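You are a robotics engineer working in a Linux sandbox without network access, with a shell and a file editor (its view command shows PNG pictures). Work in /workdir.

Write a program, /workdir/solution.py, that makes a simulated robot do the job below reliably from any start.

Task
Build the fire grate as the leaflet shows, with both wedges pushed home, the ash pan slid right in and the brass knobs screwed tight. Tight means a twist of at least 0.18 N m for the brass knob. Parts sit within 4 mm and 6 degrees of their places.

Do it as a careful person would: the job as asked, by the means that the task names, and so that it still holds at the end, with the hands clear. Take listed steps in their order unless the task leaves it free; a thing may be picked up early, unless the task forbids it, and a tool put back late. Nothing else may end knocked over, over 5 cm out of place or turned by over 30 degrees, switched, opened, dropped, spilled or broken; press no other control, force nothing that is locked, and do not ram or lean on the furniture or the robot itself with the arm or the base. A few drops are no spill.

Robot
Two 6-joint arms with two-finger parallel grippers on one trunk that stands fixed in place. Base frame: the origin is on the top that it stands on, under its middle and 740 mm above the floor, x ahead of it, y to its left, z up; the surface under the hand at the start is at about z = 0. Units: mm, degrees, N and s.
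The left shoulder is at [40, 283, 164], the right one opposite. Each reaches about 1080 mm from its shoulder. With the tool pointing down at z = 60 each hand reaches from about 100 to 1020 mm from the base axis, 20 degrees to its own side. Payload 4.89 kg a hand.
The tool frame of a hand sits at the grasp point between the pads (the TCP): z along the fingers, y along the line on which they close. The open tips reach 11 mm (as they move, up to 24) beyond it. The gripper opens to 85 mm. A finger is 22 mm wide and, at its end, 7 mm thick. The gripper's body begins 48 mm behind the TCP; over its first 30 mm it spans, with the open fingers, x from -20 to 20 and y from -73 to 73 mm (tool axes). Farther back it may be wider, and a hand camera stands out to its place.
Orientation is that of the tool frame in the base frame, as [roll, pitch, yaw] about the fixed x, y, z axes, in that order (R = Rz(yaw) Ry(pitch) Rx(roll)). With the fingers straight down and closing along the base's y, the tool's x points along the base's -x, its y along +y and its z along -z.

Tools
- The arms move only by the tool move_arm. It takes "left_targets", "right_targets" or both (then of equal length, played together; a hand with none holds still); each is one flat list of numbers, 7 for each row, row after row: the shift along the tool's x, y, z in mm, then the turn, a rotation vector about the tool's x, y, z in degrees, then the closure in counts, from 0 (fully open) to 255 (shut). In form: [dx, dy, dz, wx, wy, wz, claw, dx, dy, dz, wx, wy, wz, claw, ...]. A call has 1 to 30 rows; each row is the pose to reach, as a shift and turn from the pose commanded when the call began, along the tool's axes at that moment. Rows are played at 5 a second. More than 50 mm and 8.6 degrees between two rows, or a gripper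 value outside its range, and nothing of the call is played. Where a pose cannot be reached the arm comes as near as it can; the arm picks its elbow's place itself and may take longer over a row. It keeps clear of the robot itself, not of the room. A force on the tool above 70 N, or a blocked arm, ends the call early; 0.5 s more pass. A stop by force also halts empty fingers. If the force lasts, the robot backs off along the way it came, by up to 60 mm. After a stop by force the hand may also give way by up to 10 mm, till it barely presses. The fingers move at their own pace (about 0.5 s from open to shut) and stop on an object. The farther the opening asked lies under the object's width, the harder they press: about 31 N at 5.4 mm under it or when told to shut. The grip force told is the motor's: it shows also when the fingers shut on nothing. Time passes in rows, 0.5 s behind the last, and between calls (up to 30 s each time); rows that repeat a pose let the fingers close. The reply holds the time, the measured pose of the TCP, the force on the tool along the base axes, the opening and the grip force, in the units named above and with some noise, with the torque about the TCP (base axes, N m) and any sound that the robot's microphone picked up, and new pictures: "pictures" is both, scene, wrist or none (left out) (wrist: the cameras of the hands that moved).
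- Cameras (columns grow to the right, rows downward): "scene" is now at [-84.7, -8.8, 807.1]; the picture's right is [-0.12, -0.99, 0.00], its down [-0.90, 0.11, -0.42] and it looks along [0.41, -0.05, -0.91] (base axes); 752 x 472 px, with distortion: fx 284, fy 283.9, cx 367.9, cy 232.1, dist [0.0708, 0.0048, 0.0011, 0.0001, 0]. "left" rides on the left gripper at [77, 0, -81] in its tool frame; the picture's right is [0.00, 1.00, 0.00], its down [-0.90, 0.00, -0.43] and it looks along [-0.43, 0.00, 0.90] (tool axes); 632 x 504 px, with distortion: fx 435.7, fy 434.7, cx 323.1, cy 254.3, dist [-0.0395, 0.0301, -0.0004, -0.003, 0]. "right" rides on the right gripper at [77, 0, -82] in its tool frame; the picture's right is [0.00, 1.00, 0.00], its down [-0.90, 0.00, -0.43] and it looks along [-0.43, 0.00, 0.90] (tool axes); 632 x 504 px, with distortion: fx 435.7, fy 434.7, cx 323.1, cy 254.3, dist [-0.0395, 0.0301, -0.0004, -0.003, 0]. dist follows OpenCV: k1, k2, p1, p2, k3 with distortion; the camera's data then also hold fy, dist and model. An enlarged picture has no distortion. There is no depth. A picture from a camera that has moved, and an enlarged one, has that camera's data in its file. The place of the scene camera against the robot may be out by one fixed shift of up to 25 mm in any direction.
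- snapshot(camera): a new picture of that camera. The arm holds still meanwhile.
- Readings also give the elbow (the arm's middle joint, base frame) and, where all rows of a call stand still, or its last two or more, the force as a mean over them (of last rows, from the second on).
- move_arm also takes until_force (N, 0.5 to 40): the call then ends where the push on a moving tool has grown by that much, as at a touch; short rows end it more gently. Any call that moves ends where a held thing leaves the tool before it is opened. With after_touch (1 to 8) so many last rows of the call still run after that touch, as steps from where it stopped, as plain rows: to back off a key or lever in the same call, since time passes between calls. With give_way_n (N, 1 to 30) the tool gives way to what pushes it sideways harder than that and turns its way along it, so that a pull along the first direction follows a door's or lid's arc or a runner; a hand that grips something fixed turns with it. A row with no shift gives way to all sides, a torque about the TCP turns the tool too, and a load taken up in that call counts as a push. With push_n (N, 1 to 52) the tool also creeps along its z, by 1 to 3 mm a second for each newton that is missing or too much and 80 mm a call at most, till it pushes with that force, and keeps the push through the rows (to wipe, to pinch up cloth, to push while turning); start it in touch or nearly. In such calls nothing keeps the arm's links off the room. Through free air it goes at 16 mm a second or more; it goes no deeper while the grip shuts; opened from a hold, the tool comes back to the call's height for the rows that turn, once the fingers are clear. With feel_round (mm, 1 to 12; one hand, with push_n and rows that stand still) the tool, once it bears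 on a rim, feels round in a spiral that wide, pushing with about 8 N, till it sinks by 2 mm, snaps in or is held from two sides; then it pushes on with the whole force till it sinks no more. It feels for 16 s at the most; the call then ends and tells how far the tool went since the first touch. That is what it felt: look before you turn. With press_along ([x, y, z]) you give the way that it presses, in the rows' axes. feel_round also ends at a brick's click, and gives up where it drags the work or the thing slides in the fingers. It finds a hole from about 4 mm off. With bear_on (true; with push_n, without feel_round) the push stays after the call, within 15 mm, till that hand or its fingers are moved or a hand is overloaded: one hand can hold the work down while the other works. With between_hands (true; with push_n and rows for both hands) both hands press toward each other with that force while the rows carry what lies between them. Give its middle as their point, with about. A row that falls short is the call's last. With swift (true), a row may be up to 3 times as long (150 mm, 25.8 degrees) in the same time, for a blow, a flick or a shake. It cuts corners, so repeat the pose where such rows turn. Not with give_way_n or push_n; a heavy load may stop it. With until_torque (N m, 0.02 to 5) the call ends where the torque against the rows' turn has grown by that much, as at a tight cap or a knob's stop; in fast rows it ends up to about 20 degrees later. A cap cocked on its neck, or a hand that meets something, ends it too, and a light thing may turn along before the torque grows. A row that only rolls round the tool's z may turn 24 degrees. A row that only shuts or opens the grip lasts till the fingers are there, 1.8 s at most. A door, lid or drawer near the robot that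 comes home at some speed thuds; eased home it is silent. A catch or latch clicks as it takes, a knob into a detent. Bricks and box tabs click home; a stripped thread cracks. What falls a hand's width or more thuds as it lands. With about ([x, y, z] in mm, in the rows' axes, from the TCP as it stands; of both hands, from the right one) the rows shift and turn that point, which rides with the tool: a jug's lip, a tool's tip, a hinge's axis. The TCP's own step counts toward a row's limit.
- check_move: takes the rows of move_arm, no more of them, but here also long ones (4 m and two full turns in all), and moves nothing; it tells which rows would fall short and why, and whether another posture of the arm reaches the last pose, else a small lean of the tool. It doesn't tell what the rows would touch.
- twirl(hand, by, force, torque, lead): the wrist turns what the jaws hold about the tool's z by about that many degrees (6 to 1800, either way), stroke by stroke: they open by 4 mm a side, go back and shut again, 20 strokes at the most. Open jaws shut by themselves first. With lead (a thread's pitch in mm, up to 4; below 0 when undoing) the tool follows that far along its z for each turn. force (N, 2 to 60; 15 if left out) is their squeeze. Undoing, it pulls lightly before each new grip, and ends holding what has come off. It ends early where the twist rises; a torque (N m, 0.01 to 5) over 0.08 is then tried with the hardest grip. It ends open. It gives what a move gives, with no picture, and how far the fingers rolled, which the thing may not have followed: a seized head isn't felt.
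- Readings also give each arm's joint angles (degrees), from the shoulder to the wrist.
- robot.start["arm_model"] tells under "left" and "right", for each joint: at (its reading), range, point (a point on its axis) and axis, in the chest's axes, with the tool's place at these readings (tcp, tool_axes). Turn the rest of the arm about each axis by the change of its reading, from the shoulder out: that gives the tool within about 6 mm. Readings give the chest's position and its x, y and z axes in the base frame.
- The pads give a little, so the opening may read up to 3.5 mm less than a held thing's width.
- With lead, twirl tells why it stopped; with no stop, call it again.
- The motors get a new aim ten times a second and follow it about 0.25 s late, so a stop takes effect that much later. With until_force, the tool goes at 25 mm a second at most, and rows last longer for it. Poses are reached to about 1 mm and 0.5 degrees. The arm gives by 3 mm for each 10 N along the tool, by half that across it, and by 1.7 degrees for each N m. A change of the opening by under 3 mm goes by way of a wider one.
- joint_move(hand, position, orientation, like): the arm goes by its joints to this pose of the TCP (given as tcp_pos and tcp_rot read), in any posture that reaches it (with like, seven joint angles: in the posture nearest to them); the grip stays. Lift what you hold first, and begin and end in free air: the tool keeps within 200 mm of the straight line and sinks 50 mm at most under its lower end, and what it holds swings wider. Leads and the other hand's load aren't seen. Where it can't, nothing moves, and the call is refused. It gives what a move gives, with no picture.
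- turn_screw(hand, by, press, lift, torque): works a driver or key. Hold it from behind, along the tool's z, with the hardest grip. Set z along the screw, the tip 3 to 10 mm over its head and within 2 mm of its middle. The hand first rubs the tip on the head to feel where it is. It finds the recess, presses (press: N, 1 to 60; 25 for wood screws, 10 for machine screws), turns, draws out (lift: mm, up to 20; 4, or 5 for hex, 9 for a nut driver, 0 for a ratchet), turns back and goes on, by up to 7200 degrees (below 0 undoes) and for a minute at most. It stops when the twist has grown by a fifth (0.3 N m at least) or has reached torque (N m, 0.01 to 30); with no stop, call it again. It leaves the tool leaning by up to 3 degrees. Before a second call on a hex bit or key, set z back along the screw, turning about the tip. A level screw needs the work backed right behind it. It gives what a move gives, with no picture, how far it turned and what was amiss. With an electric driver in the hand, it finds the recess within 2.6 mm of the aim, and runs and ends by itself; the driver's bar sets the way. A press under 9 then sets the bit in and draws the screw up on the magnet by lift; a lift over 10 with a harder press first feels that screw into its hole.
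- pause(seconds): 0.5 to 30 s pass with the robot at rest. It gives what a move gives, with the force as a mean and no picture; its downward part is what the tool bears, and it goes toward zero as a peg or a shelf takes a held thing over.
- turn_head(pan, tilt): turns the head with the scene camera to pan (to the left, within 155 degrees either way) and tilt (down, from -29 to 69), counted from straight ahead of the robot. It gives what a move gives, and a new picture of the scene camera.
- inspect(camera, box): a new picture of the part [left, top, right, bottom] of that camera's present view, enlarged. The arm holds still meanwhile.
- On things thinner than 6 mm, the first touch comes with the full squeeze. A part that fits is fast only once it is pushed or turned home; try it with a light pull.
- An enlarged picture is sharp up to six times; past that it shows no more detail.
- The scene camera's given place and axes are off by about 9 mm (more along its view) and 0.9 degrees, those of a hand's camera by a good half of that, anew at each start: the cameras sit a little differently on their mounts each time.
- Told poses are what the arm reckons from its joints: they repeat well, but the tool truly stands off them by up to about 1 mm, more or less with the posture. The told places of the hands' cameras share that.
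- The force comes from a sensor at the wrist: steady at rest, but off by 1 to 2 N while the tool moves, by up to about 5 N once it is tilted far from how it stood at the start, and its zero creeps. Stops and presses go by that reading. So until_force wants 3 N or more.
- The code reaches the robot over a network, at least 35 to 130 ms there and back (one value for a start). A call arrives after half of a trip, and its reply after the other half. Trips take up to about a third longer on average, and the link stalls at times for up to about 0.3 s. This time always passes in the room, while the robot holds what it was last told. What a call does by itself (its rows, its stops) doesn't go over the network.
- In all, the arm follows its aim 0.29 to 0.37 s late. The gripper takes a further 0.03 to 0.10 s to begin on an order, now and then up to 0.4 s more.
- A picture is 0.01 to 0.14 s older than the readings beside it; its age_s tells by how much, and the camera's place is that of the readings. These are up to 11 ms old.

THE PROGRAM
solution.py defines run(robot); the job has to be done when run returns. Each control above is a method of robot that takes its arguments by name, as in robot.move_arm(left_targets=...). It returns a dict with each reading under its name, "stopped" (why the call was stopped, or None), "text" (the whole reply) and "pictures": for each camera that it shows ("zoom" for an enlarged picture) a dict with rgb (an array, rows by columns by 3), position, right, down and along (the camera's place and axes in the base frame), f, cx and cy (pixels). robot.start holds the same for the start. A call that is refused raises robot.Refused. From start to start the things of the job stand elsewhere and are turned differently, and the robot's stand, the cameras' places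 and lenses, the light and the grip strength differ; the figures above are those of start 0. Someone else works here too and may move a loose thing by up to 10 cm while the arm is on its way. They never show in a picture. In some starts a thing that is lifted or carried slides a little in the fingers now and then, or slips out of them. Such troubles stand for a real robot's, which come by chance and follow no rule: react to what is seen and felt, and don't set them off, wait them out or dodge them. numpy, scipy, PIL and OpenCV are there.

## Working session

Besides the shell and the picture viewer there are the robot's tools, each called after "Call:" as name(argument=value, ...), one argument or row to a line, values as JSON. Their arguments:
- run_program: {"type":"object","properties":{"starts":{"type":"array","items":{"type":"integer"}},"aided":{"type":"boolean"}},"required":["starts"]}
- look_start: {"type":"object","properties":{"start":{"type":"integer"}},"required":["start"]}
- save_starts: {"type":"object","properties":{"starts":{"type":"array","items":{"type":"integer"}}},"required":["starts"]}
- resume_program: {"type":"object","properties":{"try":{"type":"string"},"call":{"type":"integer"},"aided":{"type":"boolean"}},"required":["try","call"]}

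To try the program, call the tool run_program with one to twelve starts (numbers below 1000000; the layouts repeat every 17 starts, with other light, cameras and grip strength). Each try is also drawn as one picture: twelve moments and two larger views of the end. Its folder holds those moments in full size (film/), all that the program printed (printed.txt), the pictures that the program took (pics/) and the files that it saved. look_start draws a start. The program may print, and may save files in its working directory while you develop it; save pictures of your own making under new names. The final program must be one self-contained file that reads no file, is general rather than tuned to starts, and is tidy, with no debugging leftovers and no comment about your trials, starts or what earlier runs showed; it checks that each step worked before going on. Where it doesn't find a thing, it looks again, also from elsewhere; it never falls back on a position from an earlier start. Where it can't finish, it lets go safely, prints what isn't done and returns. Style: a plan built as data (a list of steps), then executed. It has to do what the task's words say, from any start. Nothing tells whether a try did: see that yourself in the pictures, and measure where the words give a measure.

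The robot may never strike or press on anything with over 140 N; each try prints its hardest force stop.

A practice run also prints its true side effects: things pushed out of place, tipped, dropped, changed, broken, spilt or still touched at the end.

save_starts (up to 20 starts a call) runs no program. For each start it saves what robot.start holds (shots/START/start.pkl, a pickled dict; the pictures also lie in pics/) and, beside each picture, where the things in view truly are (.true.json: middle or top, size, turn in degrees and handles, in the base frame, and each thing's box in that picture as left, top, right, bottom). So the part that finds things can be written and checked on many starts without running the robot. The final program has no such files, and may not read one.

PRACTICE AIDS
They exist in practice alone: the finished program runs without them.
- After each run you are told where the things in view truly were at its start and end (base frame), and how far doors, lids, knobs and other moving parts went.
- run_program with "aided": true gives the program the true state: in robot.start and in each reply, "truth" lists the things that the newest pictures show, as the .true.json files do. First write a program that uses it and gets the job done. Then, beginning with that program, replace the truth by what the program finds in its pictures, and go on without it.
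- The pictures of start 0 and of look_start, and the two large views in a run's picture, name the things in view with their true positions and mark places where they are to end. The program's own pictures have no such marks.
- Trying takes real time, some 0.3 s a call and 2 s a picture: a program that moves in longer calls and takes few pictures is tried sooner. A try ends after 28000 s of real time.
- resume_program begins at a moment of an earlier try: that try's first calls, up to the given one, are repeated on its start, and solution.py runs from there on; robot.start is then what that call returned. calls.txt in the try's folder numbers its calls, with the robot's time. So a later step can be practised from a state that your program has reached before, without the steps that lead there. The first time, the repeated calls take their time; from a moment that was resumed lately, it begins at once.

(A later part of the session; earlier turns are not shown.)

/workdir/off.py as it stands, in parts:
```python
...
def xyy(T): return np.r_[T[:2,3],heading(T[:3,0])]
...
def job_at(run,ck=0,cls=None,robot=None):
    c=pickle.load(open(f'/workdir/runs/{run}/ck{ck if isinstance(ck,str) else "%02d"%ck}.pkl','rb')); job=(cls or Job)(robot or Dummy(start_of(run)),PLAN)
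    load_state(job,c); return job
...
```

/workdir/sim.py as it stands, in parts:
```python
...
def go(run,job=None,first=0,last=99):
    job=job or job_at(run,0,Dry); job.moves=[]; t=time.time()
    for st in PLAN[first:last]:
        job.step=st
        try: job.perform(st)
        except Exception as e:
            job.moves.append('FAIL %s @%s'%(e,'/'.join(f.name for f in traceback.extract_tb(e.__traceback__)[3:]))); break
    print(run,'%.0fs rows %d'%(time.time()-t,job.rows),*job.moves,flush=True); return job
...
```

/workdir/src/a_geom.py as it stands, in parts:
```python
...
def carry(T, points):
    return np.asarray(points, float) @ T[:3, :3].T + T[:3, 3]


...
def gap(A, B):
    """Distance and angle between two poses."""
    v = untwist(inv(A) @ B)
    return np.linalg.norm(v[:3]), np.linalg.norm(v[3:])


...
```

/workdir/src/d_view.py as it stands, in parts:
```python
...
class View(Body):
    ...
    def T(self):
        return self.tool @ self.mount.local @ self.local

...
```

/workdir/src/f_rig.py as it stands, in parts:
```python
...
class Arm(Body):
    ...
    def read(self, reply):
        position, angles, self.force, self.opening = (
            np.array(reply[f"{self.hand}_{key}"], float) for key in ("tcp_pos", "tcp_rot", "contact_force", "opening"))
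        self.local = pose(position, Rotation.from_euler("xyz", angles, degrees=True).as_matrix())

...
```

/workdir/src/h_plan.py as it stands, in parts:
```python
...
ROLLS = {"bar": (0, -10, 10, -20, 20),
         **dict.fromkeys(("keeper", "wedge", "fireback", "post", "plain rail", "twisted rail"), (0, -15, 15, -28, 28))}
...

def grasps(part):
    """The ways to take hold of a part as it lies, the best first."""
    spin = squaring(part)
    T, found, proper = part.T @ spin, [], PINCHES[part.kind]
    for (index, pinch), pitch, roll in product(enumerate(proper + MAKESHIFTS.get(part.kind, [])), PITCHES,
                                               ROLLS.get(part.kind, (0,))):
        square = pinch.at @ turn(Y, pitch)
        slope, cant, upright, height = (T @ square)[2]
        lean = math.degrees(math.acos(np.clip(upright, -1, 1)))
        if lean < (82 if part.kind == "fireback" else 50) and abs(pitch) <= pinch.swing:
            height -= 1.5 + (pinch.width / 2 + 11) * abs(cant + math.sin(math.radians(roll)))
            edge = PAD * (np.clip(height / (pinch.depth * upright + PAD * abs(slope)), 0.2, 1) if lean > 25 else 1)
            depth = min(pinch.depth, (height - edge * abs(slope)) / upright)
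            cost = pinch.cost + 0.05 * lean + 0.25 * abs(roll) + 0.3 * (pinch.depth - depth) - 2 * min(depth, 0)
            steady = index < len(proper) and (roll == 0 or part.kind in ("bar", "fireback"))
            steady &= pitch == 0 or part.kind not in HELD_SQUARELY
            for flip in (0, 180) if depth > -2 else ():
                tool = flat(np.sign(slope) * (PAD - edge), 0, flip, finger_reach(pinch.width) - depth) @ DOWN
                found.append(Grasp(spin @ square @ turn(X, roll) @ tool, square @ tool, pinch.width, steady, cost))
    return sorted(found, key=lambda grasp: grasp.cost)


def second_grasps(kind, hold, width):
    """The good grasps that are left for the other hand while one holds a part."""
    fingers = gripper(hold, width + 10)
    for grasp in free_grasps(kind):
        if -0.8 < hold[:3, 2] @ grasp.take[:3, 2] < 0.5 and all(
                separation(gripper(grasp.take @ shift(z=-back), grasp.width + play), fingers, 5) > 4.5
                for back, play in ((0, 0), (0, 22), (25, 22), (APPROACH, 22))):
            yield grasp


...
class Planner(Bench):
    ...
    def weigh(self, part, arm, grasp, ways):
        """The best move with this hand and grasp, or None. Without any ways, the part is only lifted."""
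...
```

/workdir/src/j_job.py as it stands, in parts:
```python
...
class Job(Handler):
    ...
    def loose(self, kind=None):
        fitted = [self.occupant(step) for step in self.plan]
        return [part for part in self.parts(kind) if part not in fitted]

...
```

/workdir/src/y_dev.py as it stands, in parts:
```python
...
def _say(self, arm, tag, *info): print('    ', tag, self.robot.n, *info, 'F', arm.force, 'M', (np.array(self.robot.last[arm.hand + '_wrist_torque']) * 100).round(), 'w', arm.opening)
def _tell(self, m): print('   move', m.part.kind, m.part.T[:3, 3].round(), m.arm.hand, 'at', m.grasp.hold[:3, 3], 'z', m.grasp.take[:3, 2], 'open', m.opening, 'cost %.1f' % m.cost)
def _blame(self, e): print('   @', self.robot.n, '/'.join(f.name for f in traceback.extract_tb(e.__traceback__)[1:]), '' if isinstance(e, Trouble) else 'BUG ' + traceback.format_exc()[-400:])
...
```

```bash
cd /workdir && cat src/c_parts.py src/f_rig.py
```

```text
# ---------------------------------------------------------------------------
# The kit. The frame's x runs across the grate and its y from front to back.
# ---------------------------------------------------------------------------

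SIDE, FRONT, SLOT, NOTCH = 122.0, -97.0, 93.0, 31.0


def frame_solids():
    lug = [stack((48, 5.8, 6.8), (65.2, 5.8, 6.8)), stack((77.2, 5.8, 6.8), (81, 5.8, 6.8), (87, 2.9, 3.5)),
           *both_sides([box(-5.8, 5.8, 3.4, 6.8, 65.2, 77.2)], 1)]
    cheek = np.array([(x, y, z) for x in (94.3, 113.8) for y, z in ((2, 40), (6.8, 40), (6.8, 82), (5, 82), (2, 75.5))])
    slot = [*both_sides([cheek], 1), box(94.3, 113.8, -6.8, 6.8, 34.4, 40),
            plate([(105.5, 40), (113.8, 40), (113.8, 81), (110, 81), (105.5, 72)], 2)]
    side = [box(109, 135.5, -90, 99.8, 0, 7.5), box(116.6, 127.5, -87, 86.3, 34.2, 48),
            box(114.3, 129.8, 86.3, 99.8, 7.5, 48), *moved(lug, SIDE), *moved(slot, y=SLOT),
            *moved(eye(13.3, 6.3, 4, 0, 55.8), SIDE, FRONT)]
    tooth = stack((47.8, 8.9, 4.8), (52, 8.9, 4.8), (56, 6.1, 4.8))
    bearer = [box(-116.6, 116.6, -4.8, 4.8, 34.6, 47.8)] + [tooth + X * (i - 3.5) * NOTCH for i in range(8)]
    return both_sides(side) + both_sides(moved(bearer, y=45), 1) + [box(-109, 109, 72.2, 79.8, 0.5, 8)]


def bar_solids():
    cuts = [[(54.6, 5), (52.8, 14.6)], [(65.7, 8.9), (60, 16.7)], [(73.1, 18.7), (64.7, 22.8)],
            [(79.3, 37.3), (70.4, 39.9)]]
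    half = [plate(a + b, 5.9) for a, b in zip(cuts, cuts[1:])]
    half.append(plate([(27.5, 0), (36.7, 0), (39.2, 2), (39.2, 5), (27.5, 5)], 5.9))
    return both_sides(half) + [stack((5, 54.6, 5.9), (14.6, 52.8, 5.9))]


def keeper_solids():
    end = [box(128.8, 141.6, -11.3, 11.3, 0, 8), *both_sides([box(115, 128.8, 7.8, 11.3, 0, 8)], 1)]
    return both_sides(end) + [box(-115, 115, -11.3, 11.3, 0, 8)]


def fireback_solids():
    half = [(103, 0), (105, 4), (105, 60.6), (101, 68.6), (93, 74.8), (75, 82.2), (55, 87.1), (35, 90), (12, 91.6)]
    return [plate(half + [(-x, z) for x, z in half], 1.4)]


def pan_solids():
    outer, inner = ([(97.6 * i + r * math.cos(a), 51.6 * j + r * math.sin(a))
                     for k, (i, j) in enumerate(((1, 1), (-1, 1), (-1, -1), (1, -1)))
                     for a in np.radians(90 * k + np.arange(0, 91, 30))] for r in (8, 6.5))
    section = (outer, 12), (outer, 23.8), (inner, 23.8), (inner, 0.3)
    walls = [np.array([(*ring[k], z) for k in (i - 1, i) for ring, z in section]) for i in range(len(outer))]
    return walls + [np.array([(*p, z) for p in inner for z in (0.3, 2)]), box(-6.7, 6.7, -96, -59, 10, 18.5),
                    lathe((1, 10.8), (24.6, 10.8), (26.6, 8.3)) - 96 * Y]


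def twisted_rail_solids():
    end = [*moved(eye(10.9, 3.7, 12, 0, 12), SIDE), box(60, 113, -4.1, 4.1, 1.9, 10.1)]
    return both_sides(end) + [carry(shift(z=6) @ turn(Y, 90), lathe((-60, 5.2), (60, 5.2), sides=12))]


def holder_solids(half_length, height):
    return [box(-half_length, half_length, -16, 16, 0, height), box(-half_length - 22, half_length + 22, -12, 12, 0, 3)]


SHAPES = {kind: Shape(solids, spacing) for kind, solids, spacing in (
    ("frame", frame_solids(), 3.0),
    ("bar", bar_solids(), 3.0),
    ("keeper", keeper_solids(), 3.0),
    ("wedge", [box(-6.8, 6.8, -6.7, 6.7, 0, 17.8), plate([(6.8, 0), (6.8, 12.4), (48.5, 6.6), (48.5, 0)], 2.6)], 1.5),
    ("fireback", fireback_solids(), 3.0),
    ("pan", pan_solids(), 4.0),
    ("pan floor", [box(-103, 103, -57, 57, 2.4, 2.5)], 4.0),
    ("post", [stack((0, 4, 4), (4, 5.8, 5.8), (104.2, 5.8, 5.8), (107.8, 4.3, 4.3)),
              lathe((54, 9), (58, 11.3), (61.8, 11.4)), lathe((107, 2.9), (128, 2.9), (129, 2.1), sides=16)], 2.0),
    ("plain rail", both_sides(moved(eye(13, 6.8, 4, 0, 12), SIDE)) + [box(-111, 111, -5.7, 5.7, 0.5, 11)], 3.0),
    ("twisted rail", twisted_rail_solids(), 3.0),
    ("knob", [lathe((0, 8.9), (5.2, 8.9), (7.2, 6.9)),
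              lathe(*[(20.4 - 14 * math.cos(a), 14 * math.sin(a)) for a in np.radians(np.arange(25, 180, 15))],
                    sides=16)], 3.0),
    ("fireback holder", holder_solids(60, 31), 3.0),
    ("post holder", holder_solids(48, 30), 3.0),
    ("table", [box(-400, 400, -600, 600, -30, 0)], 20.0),
    ("leaflet", [plate([(-2, 0), (148, 265), (152, 0)], 210)], 10.0),
    ("mast", [lathe((0, 54), (80, 54), sides=12) - 5 * X, box(-120, 80, -28, 28, 76, 116),
              np.r_[lathe((100, 24), sides=8), lathe((750, 24), sides=8) - 200 * X]], 10.0),
)}
OPEN = 85


def finger_reach(opening):
    """How far the finger tips stand out beyond the TCP."""
    return math.sqrt(57.15 ** 2 - (opening / 2 - 5) ** 2) - 32.5


@lru_cache(maxsize=None)
def gripper_shape(opening):
    h, tip = opening / 2, finger_reach(opening)
    knuckle = max(h + 34, 67)
    sections = [(7.5, h, h + 13.5, tip - 33), (14.5, h, h + 32, tip - 43), (18, h / 2, h + 37, tip - 52),
                (21, 0, knuckle, -64), (21, 0, knuckle, -78), (21, 0, 38, -100)]
    link = np.array([(i * x, y, z) for x, y0, y1, z in sections for i in (-1, 1) for y in (y0, y1)])
    finger = [box(-11, 11, h, h + 6.5, tip - 37.5, tip), box(-7.5, 7.5, h, h + 13.5, tip - 37.5, tip - 6), link]
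    body = [stack((-48, 21, 40), (-78, 30, 40), (-104, 38, 30)), lathe((-104, 39), (-142, 39), sides=8),
            box(-56, -30, -22, 22, -126, -84), box(64, 102, -17, 17, -122, -80), box(30, 80, -17, 17, -142, -110)]
    return Shape(both_sides(finger, 1) + body, 12.0)


class Body:
    """Something with a pose, which may ride on another body."""

    def __init__(self, kind, local, on=None):
        self.kind, self.local, self.on = kind, local, on
        self.shape = SHAPES.get(kind)

    @property
    def T(self):
        return self.local if self.on is None else self.on.T @ self.local

    def put(self, T, on=None):
        self.local, self.on = T if on is None else inv(on.T) @ T, on

    @property
    def middle(self):
        return carry(self.T, self.shape.middle)

    @property
    def lowest(self):
        return carry(self.T, self.shape.corners)[:, 2].min()


def gripper(T, opening):
    body = Body("gripper", T)
    body.shape = gripper_shape(round(np.clip(opening, 0, OPEN)))
    return body


def separation(a, b, limit):
    L = inv(a.T) @ b.T
    if np.linalg.norm(carry(L, b.shape.middle) - a.shape.middle) > a.shape.radius + b.shape.radius + limit:
        return limit
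    return b.shape.nearest(carry(inv(L), a.shape.cloud), a.shape.nearest(carry(L, b.shape.cloud), limit))


# ---------------------------------------------------------------------------
# The robot: readings, clearance, paths and pictures
# ---------------------------------------------------------------------------

ROOMY = 30.0
ROW_MM, ROW_DEGREES, CALL_ROWS = 45.0, 7.8, 22
LINK_MARGIN, THING_MARGIN, BASE_MARGIN, OWN_ARM_MARGIN, OTHER_ARM_MARGIN = 8.0, 16.0, 22.0, 32.0, 28.0


class Trouble(Exception):
    """Something went otherwise than planned."""


def camera_pose(picture):
    u, _, v = np.linalg.svd(np.c_[picture["right"], picture["down"], picture["along"]])
    return pose(picture["position"], u @ v)


def between(A, B, share):
    return A @ twist(share * untwist(inv(A) @ B))


def raised(T, mm):
    return shift(z=mm) @ T


def ball_gap(a, b):
    return (cdist(a[:, :3], b[:, :3]) - a[:, 3:] - b[:, 3]).min()


class Posture:
    """An arm with its tool at T; `load` is a kind of thing and its pose in the tool's axes."""

    def __init__(self, arm, T, opening, load=None):
        self.q = arm.kinematics.joints(T)
        self.gripper = gripper(T, opening)
        self.bodies = [self.gripper] + ([Body(load[0], T @ load[1])] if load else [])
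        self.balls = np.full((1, 4), -1e4) if self.q is None else arm.kinematics.balls(self.q, T)

    @cached_property
    def dots(self):
        """The gripper, and then any load, as balls of no size."""
        return [np.pad(carry(body.T, body.shape.cloud[thinned(len(body.shape.cloud), 200)]), ((0, 0), (0, 1)))
                for body in self.bodies]

    @cached_property
    def whole(self):
        """All that the other arm has to keep off, as balls; it may come nearer to a load than to the hand."""
        balls = self.balls + np.outer(BALL_LINKS == 0, (0, 0, 0, BASE_MARGIN))
        return np.vstack([balls, self.dots[0], *(dots - (0, 0, 0, 12) for dots in self.dots[1:])])


class Arm(Body):
    def __init__(self, hand, start):
        super().__init__("arm", np.eye(4))
        root = np.add(start["chest position"], start["arm_model"][hand]["point"][0])
        self.hand, self.side, self.kinematics = hand, np.sign(root[1]), Kinematics(hand, root)
        self.read(start)
        self.aim, self.jaws, self.held, self.other = self.T, OPEN, None, None
        self.nominal_mount = inv(self.T) @ camera_pose(start["pictures"][hand])
        self.mount = Body("mount", self.nominal_mount)

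    def read(self, reply):
        position, angles, self.force, self.opening = (
            np.array(reply[f"{self.hand}_{key}"], float) for key in ("tcp_pos", "tcp_rot", "contact_force", "opening"))
        self.local = pose(position, Rotation.from_euler("xyz", angles, degrees=True).as_matrix())

    def posture(self, T=None):
        """The arm with its present grip, where it is or at T."""
        load = self.held and (self.held.kind, self.held.local)
        return Posture(self, self.T if T is None else T, max(self.opening, self.jaws), load)

    @cached_property
    def stands(self):
        """Postures to wait in, the best first; the later ones swing the shoulder out of the way."""
        places = ((2, 460, 410), (-25, 460, 410), (2, 330, 640), (30, 330, 640), (60, 330, 560), (-40, 260, 720),
                  (-75, 380, 500), (-110, 380, 500), (100, 260, 720))
        return [Posture(self, self.kinematics.from_polar((*place, 0, 90, 0)), OPEN) for place in places]

    @property
    def base(self):
        return self.stands[0].whole[:FIXED_BALLS]


class Rig:
    def __init__(self, robot):
        self.robot = robot
        self.arms = [Arm(hand, robot.start) for hand in HANDS]
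        self.arms[0].other, self.arms[1].other = self.arms[::-1]
        self.head = Body("mount", camera_pose(robot.start["pictures"]["scene"]))
        self.overview = self.view(robot.start["pictures"]["scene"], None)
        self.bodies = [Body("mast", np.eye(4))]
        self.wall = math.inf

    def call(self, name, **arguments):
        try:
            reply = getattr(self.robot, name)(**arguments)
        except self.robot.Refused as refusal:
            raise Trouble(f"{name} was refused: {refusal}") from refusal
        for arm in self.arms:
            if f"{arm.hand}_tcp_pos" in reply:
                arm.read(reply)
        return reply

    # Clearance

    def clearance(self, posture, other, ignore=(), limit=ROOMY):
        """The room in mm around a posture, less the margins; `other` holds the balls of the other arm."""
        if posture.q is None:
            return -ROOMY
        balls, dots, whole = posture.balls, np.vstack(posture.dots), posture.whole
        moving, inner = balls[BALL_LINKS > 0], balls[BALL_LINKS < 3]
        room = min(limit, 5 * (np.minimum(posture.q - JOINT_LOW, JOINT_HIGH - posture.q).min() - 2),
                   self.wall - (whole[FIXED_BALLS:, 1] + whole[FIXED_BALLS:, 3].clip(0)).max() - LINK_MARGIN,
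                   (moving[:, 2] - moving[:, 3]).min() - LINK_MARGIN,
                   ball_gap(dots, balls[BALL_LINKS < 6]) - LINK_MARGIN,
                   ball_gap(dots, inner[FIXED_BALLS:]) - OWN_ARM_MARGIN,
                   ball_gap(np.r_[posture.dots[0], balls[BALL_LINKS > 4]], inner) - OWN_ARM_MARGIN,
                   ball_gap(whole, other) - OTHER_ARM_MARGIN)
        for body in self.bodies:
            if room > 0 and body not in ignore and body.on not in self.arms:
                room = min(separation(mine, body, room) for mine in posture.bodies)
                near = moving[np.linalg.norm(moving[:, :3] - body.middle, axis=1) < body.shape.radius + 110]
                if len(near):
                    local = carry(inv(body.T), near[:, :3])
                    distance = np.maximum(body.shape.distance(local), np.linalg.norm(
                        (np.abs(local - body.shape.middle) - body.shape.half).clip(0), axis=1))
                    room = min(room, (distance - near[:, 3]).min() - THING_MARGIN)
        return room

    def withdrawn(self, arm, most):
        """The tool's pose once it is drawn back along the fingers as far as the arm has room."""
        other, loose = arm.other.posture().balls, [body for body in self.bodies if body.kind not in SCREENS]
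        poses = [arm.aim @ shift(z=-back) for back in range(0, most + 1, 5)]
        least = min(0.0, self.clearance(arm.posture(poses[0]), other, loose)) - 5
        return list(takewhile(lambda T: self.clearance(arm.posture(T), other, loose) > least, poses))[-1]

    # Paths

    def headroom(self, posture, other):
        """The room around a posture on a path, which keeps the gripper and its load off the table too."""
        return min(self.clearance(posture, other), *(body.lowest for body in posture.bodies))

    def leg_is_clear(self, arm, other, a, b, margin):
        distance, angle = gap(arm.kinematics.from_polar(a), arm.kinematics.from_polar(b))
        length, done = max(distance + 3 * angle, 4 * np.abs(b - a)[[0, 3, 4, 5]].max(), 1.0), 0.0
        while True:
            room = self.headroom(arm.posture(arm.kinematics.from_polar(a + (b - a) * done / length)), other)
            if room < margin or done == length:
                return room >= margin
            done = min(length, done + max(room, 5.0))

    def route(self, arm, goal, other):
        """A clear path to the goal past a posture of the other arm, or None."""
        first, last = (min(12.0, self.headroom(arm.posture(T), other.whole) - 1.0) for T in (arm.aim, goal))
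        if last <= -1:
            return None
        a, b = arm.kinematics.polar(arm.aim), arm.kinematics.polar(goal)
        up, rng = np.eye(6)[2], np.random.default_rng(0)
        hub = np.array([25, 430, 380, 0, 90, (a[5] + b[5]) / 2])
        level = [[a + up * max(0, height - a[2]), b + up * max(0, height - b[2])]
                 for height in (min(a[2], b[2]), *(max(a[2], b[2]) + np.arange(0, 200, 30)))]
        roundabout = [[end + rng.uniform(0, 1, 6) * rng.integers(0, 2, 6) * (hub - end)
                       + rng.normal(size=6) * (8, 50, 40, 0, 0, 25) * n / 100 for end in (a, b)] for n in range(150)]
        for margin, ways in ((22.0, level), (max(2.0, min(first, last)), level + roundabout)):
            for p, q in ways:
                legs = (a, p, first), (p, q, margin), (q, b, last)
                if all(self.leg_is_clear(arm, other.whole, *leg) for leg in legs[::2] + legs[1:2]):
                    return [arm.kinematics.from_polar(c) for leg in legs for c in np.linspace(*leg[:2], 25)]
        return None

    def stands_clear_of(self, arm, postures):
        """The arm's waiting postures that leave room for these postures of the other one."""
        for stand in arm.stands:
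            if (all(ball_gap(p.whole, stand.whole) > OTHER_ARM_MARGIN + 1 for p in postures)
                    and self.clearance(stand, arm.other.base) > 5):
                yield stand

    def travel(self, arm, goal, later=()):
        """Goes through free air to the goal. The other arm first makes way for that and for the later postures."""
        for _ in range(3):
            for stand in self.stands_clear_of(arm.other, [arm.posture(goal), *later]):
                path = self.route(arm, goal, stand)
                if path and self.reach(arm.other, stand.gripper.T):
                    return self.follow(arm, path)
            here, home = (arm.kinematics.polar(T) for T in (arm.aim, arm.stands[0].gripper.T))
            homeward = [(home - here) * share * (1, 1, rise, 1, 1, 0) for share in (0.6, 0.3, 1) for rise in (1, 0.3)]
            outward = [(0, out, up, 0, 0, 0) for up in (50, 20, 0) for out in (50, 25)]
            if not any(self.reach(arm, arm.kinematics.from_polar(here + step)) for step in homeward + outward):
                break
        raise Trouble(f"there is no clear way for the {arm.hand} arm")

    def reach(self, arm, goal):
        """Goes to the goal if the way is clear while the other arm stays. True if it is there."""
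        if sum(gap(arm.T, goal)) < 4:
            return True
        path = self.route(arm, goal, arm.other.posture())
        if path:
            self.follow(arm, path)
        return path is not None

    def park(self, arm):
        if not self.reach(arm, arm.stands[0].gripper.T):
            self.travel(arm, arm.stands[0].gripper.T)

    def follow(self, arm, path, pace=1.0):
        """Plays a path that starts and ends gently, and checks that the arm got there."""
        path = [arm.aim, *path]
        effort = np.cumsum([0] + [max(np.divide(gap(A, B), (ROW_MM, ROW_DEGREES))) + 1e-9
                                  for A, B in zip(path, path[1:])])
        speeds = [1.0]
        while sum(speeds) * pace < effort[-1] or len(speeds) < 2:
            speeds = [min(1.0, 0.4 * (i + 1), 0.3 * (len(speeds) - i + 1)) for i in range(len(speeds) + 1)]
        marks = np.interp(np.cumsum(speeds[:-1]) / sum(speeds) * effort[-1], effort, np.arange(len(path)))
        rows = [between(path[int(m)], path[int(m) + 1], m % 1) for m in marks] + [path[-1]] * 2
        for chunk in np.array_split(rows, math.ceil(len(rows) / CALL_ROWS)):
            stopped = self.play(arm, chunk)["stopped"]
            distance, angle = gap(arm.T, chunk[-1])
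            if stopped or distance > 8 or angle > 3:
                raise Trouble(f"the {arm.hand} arm ended {distance:.0f} mm short ({stopped or 'no stop was told'})")

    def play(self, arm, poses, **options):
        rows = [float(v) for T in poses for v in (*untwist(inv(arm.aim) @ T), round(255 * (1 - arm.jaws / OPEN)))]
        far = gap(arm.aim, poses[-1])[0] > 120
        reply = self.call("move_arm", **{f"{arm.hand}_targets": rows}, **options)
        unsure = far or reply["stopped"] or "push_n" in options or gap(arm.T, poses[-1])[0] > 3
        arm.aim = arm.T if unsure else between(poses[-1], arm.T, 0.4)
        return reply

    def touch(self, arm, goal, force, step=3.0):
        """Moves straight toward the goal until the push grows by the force. True if it did."""
        distance, angle = gap(arm.aim, goal)
        count = int(np.clip(max(distance / step, angle / 5), 1, 28)) + 1
        poses = [between(arm.aim, goal, (i + 1) / count) for i in range(count)]
        return bool(self.play(arm, poses, until_force=force)["stopped"])

    def set_jaws(self, arm, opening):
        arm.jaws = min(opening, OPEN)
        self.play(arm, [arm.aim] * 2)

    # Pictures

    def view(self, picture, arm):
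        tool = np.eye(4)
        if arm:
            tool = pose(arm.T[:3, 3], (camera_pose(picture) @ inv(arm.nominal_mount))[:3, :3])
        postures = [each.posture() for each in self.arms]
        return View(picture, tool, arm.mount if arm else self.head, np.vstack([p.balls for p in postures]),
                    [p.gripper for p in postures])

    def snap(self, arm):
        return self.view(self.call("snapshot", camera=arm.hand)["pictures"][arm.hand], arm)

    def zoom(self, point, width, arm=None):
        """An enlarged picture, from the head or a hand, that is about `width` mm wide at the point."""
        camera, T = (arm.hand, arm.T @ arm.mount.T) if arm else ("scene", self.head.T)
        lens = self.robot.start["pictures"][camera]
        size, local = np.array(lens["rgb"].shape[1::-1]), carry(inv(T), point)
        half = size / 2 * np.clip(width * lens["f"] / np.linalg.norm(local) / size[0], 1 / 6, 1)
        centre = np.clip(lens["f"] * local[:2] / local[2] + (lens["cx"], lens["cy"]), half, size - half)
        frame = [int(v) for v in (*(centre - half), *(centre + half))]
        return self.view(self.call("inspect", camera=camera, box=frame)["pictures"]["zoom"], arm)

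    def aim_camera(self, arm, point, bearings, dip, distance, postures=()):
        """Points a hand's camera at a point along about one of the bearings, clear of the other arm's postures."""
        present = arm.other.posture()
        other = np.vstack([p.whole for p in (present, *postures)])
        screens = [body for body in self.bodies if body.kind in SCREENS]
        choices = sorted(product(range(-90, 91, 15), (0, -15, 15, -30), (1, 0.8, 1.25), bearings),
                         key=lambda c: abs(c[0]) + 2 * abs(c[1]) + 100 * abs(c[2] - 1))
        for swerve, lean, scale, bearing in choices:
            camera = (pose(point) @ turn(Z, bearing + swerve + 90) @ turn(X, 90 + max(20, dip + lean))
                      @ shift(z=-distance * scale))
            goal = camera @ inv(arm.nominal_mount)
            posture = arm.posture(goal)
            ray = np.pad(np.linspace(point, camera[:3, 3], 20)[2:-2], ((0, 0), (0, 1)))
            if (ball_gap(ray, np.r_[posture.balls, present.balls]) > 10 and self.clearance(posture, other) > 15
                    and all(body.shape.nearest(carry(inv(body.T), ray[:, :3]), 10) >= 10 for body in screens)
                    and self.reach(arm, goal)):
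                return True
        return False

    def look_at(self, arm, point, bearing, dip=65, distance=400):
        """A picture of a point from about the given direction, or None if the hand has no such view."""
        return self.snap(arm) if self.aim_camera(arm, point, [bearing], dip, distance) else None
```

```bash
cd /workdir && cat > t104.py <<'E'
import sys
sys.argv.append('-v')
from sim import *
for s in sys.argv[1:-1]:
    run=f'040_start{s}'
    job=job_at(run,12,Dry)
    for p in job.loose('fireback'): print(run,'mid',p.middle,'long',p.T[:3,0],'arch',p.T[:3,2],'normal',p.T[:3,1], 'lowest',round(p.lowest,1))
    go(run,job,12,13)
E
(OMP_NUM_THREADS=1 timeout 550 python3 t104.py 143 144 145 146 147 > v/l1.txt 2>&1 & OMP_NUM_THREADS=1 timeout 550 python3 t104.py 148 149 150 153 > v/l2.txt 2>&1; wait); cat v/l1.txt v/l2.txt; cat src/g_survey.py
```

```text
040_start143 mid [ 558.8 -349.1   19.7] long [ 0.  1. -0.] arch [ 0.9 -0.  -0.4] normal [ 0.4 -0.   0.9] lowest 0.0
   move fireback [ 517. -348.   38.] right at [90.   0.   3.4] z [-0.  -0.3  1. ] open 14 cost 14.0
   move fireback [ 619. -520.   38.] right at [0.  0.  3.4] z [-0.  0.  1.] open 27 cost 4.9
   move fireback [ 619. -520.   38.] right at [0.  0.  3.4] z [-0.  0.  1.] open 27 cost 4.9
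   move fireback [ 619. -520.   38.] right at [0.  0.  3.4] z [-0.  0.  1.] open 27 cost 4.9
   move fireback [ 619. -520.   38.] right at [0.  0.  3.4] z [-0.  0.  1.] open 27 cost 4.9
040_start143 115s rows 495 fiR14 fiR5 fiR5 fiR5 fiR5 FAIL no hand can bring the fireback to its place @lower/fetch
040_start144 mid [ 555.6 -208.2   21. ] long [-0.  1.  0.] arch [ 0.9  0.  -0.4] normal [ 0.4 -0.   0.9] lowest 0.0
   move fireback [ 514. -210.   41.] right at [90.   0.   3.4] z [-0.  -0.3  1. ] open 19 cost 13.0
   move fireback [ 620. -413.   41.] right at [28.8  0.   3.9] z [-0.3  0.   1. ] open 27 cost 5.8
   move fireback [ 621. -415.  226.] left at [ 7.3  0.  76.6] z [-0.5  0.  -0.9] open 27 cost 2.7
fireback: 0.0 mm from its place
040_start144 40s rows 401 fiR13 fiR6 fiL3
040_start145 mid [ 558.3 -225.    19.4] long [ 0. -1. -0.] arch [ 0.9  0.  -0.4] normal [-0.4  0.  -0.9] lowest 0.0
   move fireback [ 516. -226.   37.] right at [-75.    0.    3.4] z [-0.   0.3  1. ] open 19 cost 13.3
   move fireback [ 621. -414.   37.] right at [-28.8   0.    3.9] z [0.3 0.3 0.9] open 27 cost 9.6
   move fireback [ 620. -414.  226.] left at [-7.3  0.  76.6] z [ 0.5  0.  -0.9] open 27 cost 2.3
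fireback: 0.0 mm from its place
040_start145 62s rows 358 fiR13 fiR10 fiL2
040_start146 mid [ 486.  -235.2   27.2] long [-0.4  0.9 -0.1] arch [-0.9 -0.4 -0.2] normal [ 0.2  0.  -1. ] lowest 12.1
040_start146 7s rows 0 FAIL there is no free spot for the fireback @lower/fetch/shift_aside/free_spots
040_start147 mid [ 558.9 -344.5   20.4] long [-0.  1.  0.] arch [ 0.9  0.  -0.4] normal [ 0.4 -0.   0.9] lowest 0.0
040_start147 17s rows 0 FAIL there is no free spot for the fireback @lower/fetch/shift_aside/free_spots
040_start148 mid [ 568.3 -260.9   18.9] long [ 0. -1. -0.] arch [ 0.9  0.  -0.4] normal [-0.4  0.  -0.9] lowest 0.0
040_start148 50s rows 0 FAIL no hand can bring the fireback to its place @lower/fetch
040_start149 mid [ 440.6 -190.4   21.2] long [-0.4 -0.9 -0. ] arch [ 0.8 -0.3  0.4] normal [ 0.4 -0.2 -0.9] lowest 0.0
   move keeper [ 307. -265.    0.] right at [ 0.   0.  25.8] z [ 0.  0. -1.] open 44.6 cost 1.2
   move wedge [ 374. -169.    0.] right at [-2.   0.  27.6] z [ 0.  0. -1.] open 27.4 cost 1.3
   move wedge [ 381. -333.    0.] right at [-13.8   0.   26.7] z [ 0.7  0.  -0.7] open 27.4 cost 4.9
   move knob [431. -95.   9.] right at [ 21.7 -12.5  24.7] z [-0.2  0.8 -0.5] open 50 cost 6.9
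040_start149 124s rows 326 keR1 weR1 weR5 knR7 FAIL no hand can bring the fireback to its place @lower/fetch
040_start150 mid [ 564.5 -236.6   18.1] long [-0.  1.  0.] arch [ 0.9  0.  -0.4] normal [ 0.4 -0.   0.9] lowest 0.0
040_start150 8s rows 0 FAIL there is no free spot for the fireback @lower/fetch/shift_aside/free_spots
040_start153 mid [ 557.  -302.8   20.1] long [-0.  1.  0.] arch [ 0.9  0.  -0.4] normal [0.4 0.  0.9] lowest 0.0
   move wedge [ 506. -172.    0.] right at [-2.   0.  27.6] z [ 0.  0. -1.] open 22.4 cost 2.0
040_start153 110s rows 81 weR2 FAIL no hand can bring the fireback to its place @lower/fetch


# ---------------------------------------------------------------------------
# Looking over the table
# ---------------------------------------------------------------------------

ON_TABLE = {"pan": 1, "keeper": 1, "plain rail": 1, "twisted rail": 1, "bar": 7, "knob": 2, "wedge": 2}
PARTS = {"fireback": 1, "post": 2, **ON_TABLE}
LAID_OUT = {"fireback holder": 1, "post holder": 1, **ON_TABLE}
WALL_GAP = 8.0
# Spots on the hand's own half of the table (from the table's middle), each with the bearing to look along.
SURVEY_ROUNDS = ([(-200, 170, -160), (-130, 340, 135), (-30, 470, 90), (210, 340, 10)],
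                 [(200, 480, 70), (30, 280, 0), (-150, 500, 120), (-280, 250, 170), (-200, 0, -130)])


class Bench(Rig):
    """The rig, and what it knows of the things on the table."""

    def __init__(self, robot):
        super().__init__(robot)
        self.table = Body("table", shift(350))
        self.leaflet = Body("leaflet", shift(550))
        self.frame = Body("frame", shift(350))
        self.lost, self.haunts = [], []
        self.searches = 0

    def parts(self, kind=None):
        return [body for body in self.bodies if body.kind in PARTS and kind in (None, body.kind)]

    # The first look round

    def survey(self):
        close_views, views = self.get_bearings(), self.head_views()
        if not self.find_leaflet():
            raise Trouble("the leaflet was not found")
        self.fit_furniture([self.overview, *views])
        for spots in SURVEY_ROUNDS:
            views += self.hand_views(spots)
            chart = Chart(views, self.table, self.bodies)
            found = [body for kind, count in LAID_OUT.items() for body in chart.find(kind, count)]
            fine_tune(close_views + views, [self.frame, *found], self.bodies + found)
            self.fit_furniture([self.overview, *views])
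            missing = Counter(PARTS) - Counter(body.kind for body in found)
            if not missing:
                break
        for body in found:
            body.put(body.T @ turn(Z, 180 * (body.kind == "fireback" and body.T[0, 1] < 0)))
        self.bodies += found
        self.lost = [Body(kind, self.table.T) for kind in missing.elements()]
        self.search_table(views)

    def get_bearings(self):
        """Finds the table, the leaflet and the frame. Returns the views of the frame that calibrate the cameras."""
        self.leaflet.local, _ = match_print(self.overview, self.leaflet)
        self.bodies.append(self.leaflet)
        scan(sights_of([self.overview], [self.table], self.bodies), sliding(self.table, 200, 8), 9, 25000)
        self.place_wall(doubt=30)
        for arm in self.arms:
            self.park(arm)
        self.bodies.append(self.frame)
        for swerve in (0, 30, -30):
            self.frame.local = self.find_frame()
            bearings = np.add((90, 0, -90, -180), swerve)
            left, right = (self.circle(arm, self.frame.middle, arm.side * bearings, 65) for arm in self.arms)
            views = [self.zoom(self.frame.middle, 520), *left, *right]
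            if min(len(left), len(right)) > 1 and calibrate(views, self.frame) > 0.7:
                return views
            self.head.local = camera_pose(self.robot.start["pictures"]["scene"])
            for arm in self.arms:
                arm.mount.local = arm.nominal_mount
        raise Trouble("the cameras do not agree on the frame")

    def fit_furniture(self, views):
        for body, doubt in ((self.leaflet, 10), (self.table, 70)):
            scan(sights_of(views, [body], self.bodies), sliding(body, doubt, 3), 5, 2500)
            adjust(sights_of(views, [body], self.bodies), [sliding(body, 10, 2)], (6, 4, 3, 2))
        sure = support(sights_of(views, [self.table], self.bodies)) > 0.35
        self.place_wall(doubt=0 if sure else 30)

    def place_wall(self, doubt):
        self.wall = carry(self.table.T, self.table.shape.half * Y)[1] + WALL_GAP - doubt

    def find_leaflet(self):
        """Looks for the leaflet's print from the head, and failing that from the hands. True if it was seen."""
        middle = self.leaflet.middle
        for arm in (None, *self.arms):
            view = self.look_at(arm, middle, 0, 40, 520) if arm else self.zoom(middle, 1100)
            place, likeness = match_print(view, self.leaflet) if view else (None, 0)
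            print('   leaflet', round(likeness, 2), view and round(drift(self.leaflet, place)))  #DBG
            if arm:
                self.park(arm)
            if likeness > 0.48:
                self.leaflet.put(place if drift(self.leaflet, place) > 12 else self.leaflet.T)
                return True
        return False

    def find_frame(self):
        middle = self.table.T[:3, 3]
        for arm in (None, *self.arms):
            view, trials = self.look_at(arm, middle, 0, distance=480) if arm else self.zoom(middle, 750), []
            for yaw in range(0, 360, 90) if view else ():
                frame = Body("frame", pose(middle) @ turn(Z, yaw))
                scan(sights_of([view], [frame]), sliding(frame, 200, 50), 10, 20000)
                level = frame.T
                adjust(sights_of([view], [frame]), [Slack(frame, (8, 8, 15, 1, 1, 3))], (8, 6, 4, 3, 2, 1.5))
                trials.append((support(sights_of([view], [frame])), yaw, level))
            print('   frame', [round(t[0], 2) for t in trials])  #DBG
            if arm:
                self.park(arm)
            if trials and max(trials)[0] > 0.7:
                return max(trials)[2]
        raise Trouble("the frame was not found")

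    def head_views(self):
        return [self.zoom(carry(self.table.T, (x, y, 0)), 900) for x in (190, -170) for y in (-270, 270)]

    def hand_views(self, spots):
        views = []
        for arm in self.arms:
            views += [self.look_at(arm, carry(self.table.T, (x, arm.side * y, 0)), arm.side * bearing)
                      for x, y, bearing in spots]
            self.park(arm)
        return list(filter(None, views))

    def circle(self, arm, spot, bearings, dip):
        """A hand's pictures of one spot from several sides."""
        views = [self.look_at(arm, spot, bearing, dip, 340) for bearing in bearings]
        self.park(arm)
        return list(filter(None, views))

    # Looking again

    def lose(self, part):
        part.put(part.T)
        self.bodies.remove(part)
        self.lost.append(part)

    def has_moved(self, body, views):
        """Whether the views show that a body is not where it is thought to be."""
        double = Body(body.kind, body.T)
        sights = sights_of(views, [double], [other for other in self.bodies if other is not body])
        if not well_seen(sights) or sum(s.matches()[1] for s in sights) < 5 * body.shape.radius / body.shape.spacing:
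            return False
        share = settle(sights, floating(double, 2, 3))
        if share < 0.65 or drift(double, body.T) > 5: print('   doubt', body.kind, body.middle.round(), round(share, 2), round(drift(double, body.T), 1))  #DBG
        return (share < (0.45 if body.on is self.frame else 0.55) or drift(double, body.T) > 8
                or slid_lengthwise(body, views, self.bodies))

    def refind_frame(self, views):
        before = self.frame.local
        scan(sights_of(views, [self.frame], self.bodies), sliding(self.frame, 120, 45), 9, 20000)
        if refit(views, [self.frame], self.bodies, 5, 3) < BORNE_OUT:
            self.frame.local = before

    def search(self, views):
        """Checks the known things against the views, and looks in them for the lost ones."""
        if self.has_moved(self.frame, views):
            self.refind_frame(views)
        for part in self.parts():
            if part.on not in self.arms and self.has_moved(part, views):
                self.lose(part)
        self.dump('search', views)  #DBG
        for part in sorted(self.lost, key=lambda part: -part.shape.radius) * min(2, len(self.lost)):
            kind, likely = part.kind, [body.T for body in (part, *self.haunts) if body.kind == part.kind]
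            found = part in self.lost and Clues(views, self.table, self.bodies, kind == "knob").find(kind, likely)
            if found:
                self.lost.remove(part)
                self.bodies.append(found)
        for pan in self.parts("pan"):
            if pan.on is None:
                tell_side_up(pan, views, self.bodies)

    def search_around(self, point):
        """Searches one spot, from other sides each time. Returns the views."""
        self.searches += 1
        spot, bearings = np.r_[point[:2], 30], np.arange(90, -200, -120) + 45 * self.searches % 120
        near, far = sorted(self.arms, key=lambda arm: -arm.side * spot[1])
        views = self.circle(near, spot, near.side * bearings, 60) + self.circle(far, spot, far.side * bearings[1:], 60)
        views.insert(0, self.zoom(spot, 560))
        self.search(views)
        return views

    def search_table(self, views):
        """Follows up what views of the whole table leave unexplained, until nothing is lost."""
        for spot in Clues(views, self.table, self.bodies).spots(6) if self.lost else ():
            if self.lost:
                self.search_around(spot)

    def take_stock(self, spot):
        """Looks at what lies around a spot, and farther afield while anything is lost. Returns the spot's views."""
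        self.find_leaflet()
        views = self.search_around(spot)
        for part in list(self.lost):
            if part in self.lost and math.dist(part.middle[:2], spot[:2]) > 80:
                self.search_around(part.middle)
        if self.lost:
            self.search_table(self.head_views() + self.hand_views(sum(SURVEY_ROUNDS, [])))
        return views
```

```bash
cd /workdir && grep -h "lifted" runs/040_start143/printed.txt runs/040_start144/printed.txt | head; cat > t105.py <<'E'
import sys
from sim import *
import off
off.ROLLS['fireback']=(0,-15,15,-28,28,-40,40)
src=open('/workdir/src/h_plan.py').read()
a=src.index('def grasps(part)'); b=src.index('def second_grasps')
exec(src[a:b].replace('82 if','100 if'),off.__dict__)
for s in sys.argv[1:]:
    run=f'040_start{s}'
    job=job_at(run,12,Dry); t=time.time()
    for p in job.loose('fireback'):
        G=off.grasps(p); ok=[]; reasons=Counter()
        for g in G:
            for arm in job.arms:
                m=job.weigh(p,arm,g,[])
                if m: ok.append(m)
        print(run,len(G),len(ok),'%.0fs'%(time.time()-t), 'holder',[xyy(b.T) for b in job.bodies if b.kind=='fireback holder'])
        for m in sorted(ok,key=lambda m:m.cost)[:6]:
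            print('   ',m.arm.hand,'pad',carry(m.grasp.hold,15*Z),'z',m.grasp.hold[:3,2],'roll %.0f'%gap(m.grasp.take,m.grasp.hold)[1],'world z',(p.T@m.grasp.take)[:3,2],'open',m.opening,'cost %.1f'%m.cost)
E
(OMP_NUM_THREADS=1 timeout 550 python3 t105.py 143 144 145 146 147 > v/l1.txt 2>&1 & OMP_NUM_THREADS=1 timeout 550 python3 t105.py 148 149 150 153 > v/l2.txt 2>&1; wait); cat v/l1.txt v/l2.txt
```

```text
     lifted 58 F [ 0.2  0.  -5. ] M [ 1.  3. -3.] w 5.6
     lifted 57 F [ 0.  -0.2 -5. ] M [ 2. -1.  1.] w 5.5
040_start143 2584 19 11s holder [array([ 515.6, -359.8,  -90. ])]
    right pad [90.   0.  18.4] z [-0.  0.  1.] roll 15 world z [ 0.8 -0.  -0.6] open 14 cost 13.2
    right pad [90.   0.  18.4] z [-0.  0.  1.] roll 15 world z [ 0.8 -0.  -0.6] open 14 cost 13.2
    right pad [75.   0.  18.4] z [-0.  0.  1.] roll 28 world z [ 0.6 -0.  -0.8] open 27 cost 15.1
    right pad [75.   0.  18.4] z [-0.  0.  1.] roll 28 world z [ 0.6 -0.  -0.8] open 27 cost 15.1
    right pad [90.1  0.  18.4] z [0.3 0.  1. ] roll 28 world z [ 0.6  0.2 -0.8] open 27 cost 15.6
    right pad [90.1  0.  18.4] z [0.3 0.  1. ] roll 28 world z [ 0.6  0.2 -0.8] open 27 cost 15.6
040_start144 2632 28 13s holder [array([ 514.9, -259. ,  -89.9])]
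    right pad [90.   0.  18.4] z [-0.  0.  1.] roll 15 world z [ 0.8  0.  -0.6] open 19 cost 12.7
    right pad [90.   0.  18.4] z [-0.  0.  1.] roll 15 world z [ 0.8  0.  -0.6] open 19 cost 12.7
    right pad [50.2  0.  18.4] z [0.5 0.  0.9] roll 28 world z [ 0.5  0.5 -0.7] open 27 cost 14.3
    right pad [50.2  0.  18.4] z [0.5 0.  0.9] roll 28 world z [ 0.5  0.5 -0.7] open 27 cost 14.3
    left pad [90.   0.  18.4] z [-0.  0.  1.] roll 15 world z [ 0.8  0.  -0.6] open 14 cost 14.6
    right pad [90.   0.  18.4] z [-0.  0.  1.] roll 28 world z [ 0.6  0.  -0.8] open 27 cost 15.7
040_start145 2574 46 13s holder [array([ 514.9, -260. ,   90.1])]
    right pad [-50.    0.   18.4] z [-0.  0.  1.] roll 15 world z [ 0.8  0.  -0.6] open 19 cost 11.1
    right pad [-50.    0.   18.4] z [-0.  0.  1.] roll 15 world z [ 0.8  0.  -0.6] open 19 cost 11.1
    right pad [-75.1   0.   18.4] z [-0.3  0.   1. ] roll 15 world z [ 0.7  0.3 -0.6] open 27 cost 11.9
    right pad [-75.1   0.   18.4] z [-0.3  0.   1. ] roll 15 world z [ 0.7  0.3 -0.6] open 27 cost 11.9
    right pad [-75.    0.   18.4] z [-0.  0.  1.] roll 15 world z [ 0.8  0.  -0.6] open 19 cost 12.3
    right pad [-75.    0.   18.4] z [-0.  0.  1.] roll 15 world z [ 0.8  0.  -0.6] open 19 cost 12.3
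040_start146 3228 0 10s holder [array([ 515.5, -260.5,   90.1])]
040_start147 2590 19 11s holder [array([ 515.8, -360.6,   90.1])]
    right pad [75.   0.  18.4] z [-0.  0.  1.] roll 28 world z [ 0.6  0.  -0.8] open 27 cost 15.0
    right pad [75.   0.  18.4] z [-0.  0.  1.] roll 28 world z [ 0.6  0.  -0.8] open 27 cost 15.0
    right pad [75.1  0.  18.4] z [0.3 0.  1. ] roll 28 world z [ 0.6  0.3 -0.8] open 27 cost 15.0
    right pad [90.   0.  18.4] z [-0.  0.  1.] roll 28 world z [ 0.6  0.  -0.8] open 27 cost 15.5
    right pad [90.   0.  18.4] z [-0.  0.  1.] roll 28 world z [ 0.6  0.  -0.8] open 27 cost 15.5
    right pad [90.1  0.  18.4] z [0.3 0.  1. ] roll 28 world z [ 0.6  0.3 -0.8] open 27 cost 15.6
040_start148 2580 8 12s holder [array([ 515.5, -260.4,  -89.9])]
    right pad [-90.    0.   18.4] z [-0.  0.  1.] roll 28 world z [ 0.6  0.  -0.8] open 27 cost 15.9
    right pad [-90.    0.   18.4] z [-0.  0.  1.] roll 28 world z [ 0.6  0.  -0.8] open 27 cost 15.9
    left pad [-90.    0.   18.4] z [-0.  0.  1.] roll 28 world z [ 0.6  0.  -0.8] open 27 cost 17.2
    left pad [-90.    0.   18.4] z [-0.  0.  1.] roll 28 world z [ 0.6  0.  -0.8] open 27 cost 17.2
    right pad [-90.    0.   18.4] z [-0.  0.  1.] roll 40 world z [ 0.5  0.  -0.9] open 27 cost 18.8
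    right pad [-90.    0.   18.4] z [-0.  0.  1.] roll 40 world z [ 0.5  0.  -0.9] open 27 cost 18.8
040_start149 2496 4 15s holder [array([ 515.7, -259.5,  -89.9])]
    right pad [-79.6   0.   59.9] z [ 1.   0.  -0.3] roll 28 world z [-0.3 -0.8 -0.5] open 27 cost 16.3
    right pad [-79.6   0.   59.9] z [ 1.   0.  -0.3] roll 28 world z [-0.3 -0.8 -0.5] open 27 cost 16.3
    left pad [-79.6   0.   59.9] z [ 1.   0.  -0.3] roll 28 world z [-0.3 -0.8 -0.5] open 27 cost 16.3
    left pad [-79.6   0.   59.9] z [ 1.   0.  -0.3] roll 28 world z [-0.3 -0.8 -0.5] open 27 cost 17.3
040_start150 2682 8 13s holder [array([ 514.9, -259.8,  -89.9])]
    right pad [75.   0.  18.4] z [-0.  0.  1.] roll 40 world z [ 0.5  0.  -0.9] open 27 cost 18.3
    right pad [75.   0.  18.4] z [-0.  0.  1.] roll 40 world z [ 0.5  0.  -0.9] open 27 cost 18.3
    right pad [90.   0.  18.4] z [-0.  0.  1.] roll 40 world z [ 0.5  0.  -0.9] open 27 cost 18.8
    right pad [90.   0.  18.4] z [-0.  0.  1.] roll 40 world z [ 0.5  0.  -0.9] open 27 cost 18.8
    left pad [75.   0.  18.4] z [-0.  0.  1.] roll 40 world z [ 0.5  0.  -0.9] open 27 cost 19.5
    left pad [75.   0.  18.4] z [-0.  0.  1.] roll 40 world z [ 0.5  0.  -0.9] open 27 cost 19.5
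040_start153 2582 20 14s holder [array([ 514.8, -310. ,  -90. ])]
    right pad [75.   0.  18.4] z [-0.  0.  1.] roll 28 world z [ 0.6  0.  -0.8] open 27 cost 15.1
    right pad [75.   0.  18.4] z [-0.  0.  1.] roll 28 world z [ 0.6  0.  -0.8] open 27 cost 15.1
    right pad [90.   0.  18.4] z [-0.  0.  1.] roll 28 world z [ 0.6  0.  -0.8] open 27 cost 15.7
    right pad [90.   0.  18.4] z [-0.  0.  1.] roll 28 world z [ 0.6  0.  -0.8] open 27 cost 15.7
    right pad [90.1  0.  18.4] z [0.3 0.  1. ] roll 28 world z [ 0.6  0.3 -0.8] open 27 cost 15.8
    left pad [75.   0.  18.4] z [-0.  0.  1.] roll 28 world z [ 0.6  0.  -0.8] open 27 cost 17.2
```

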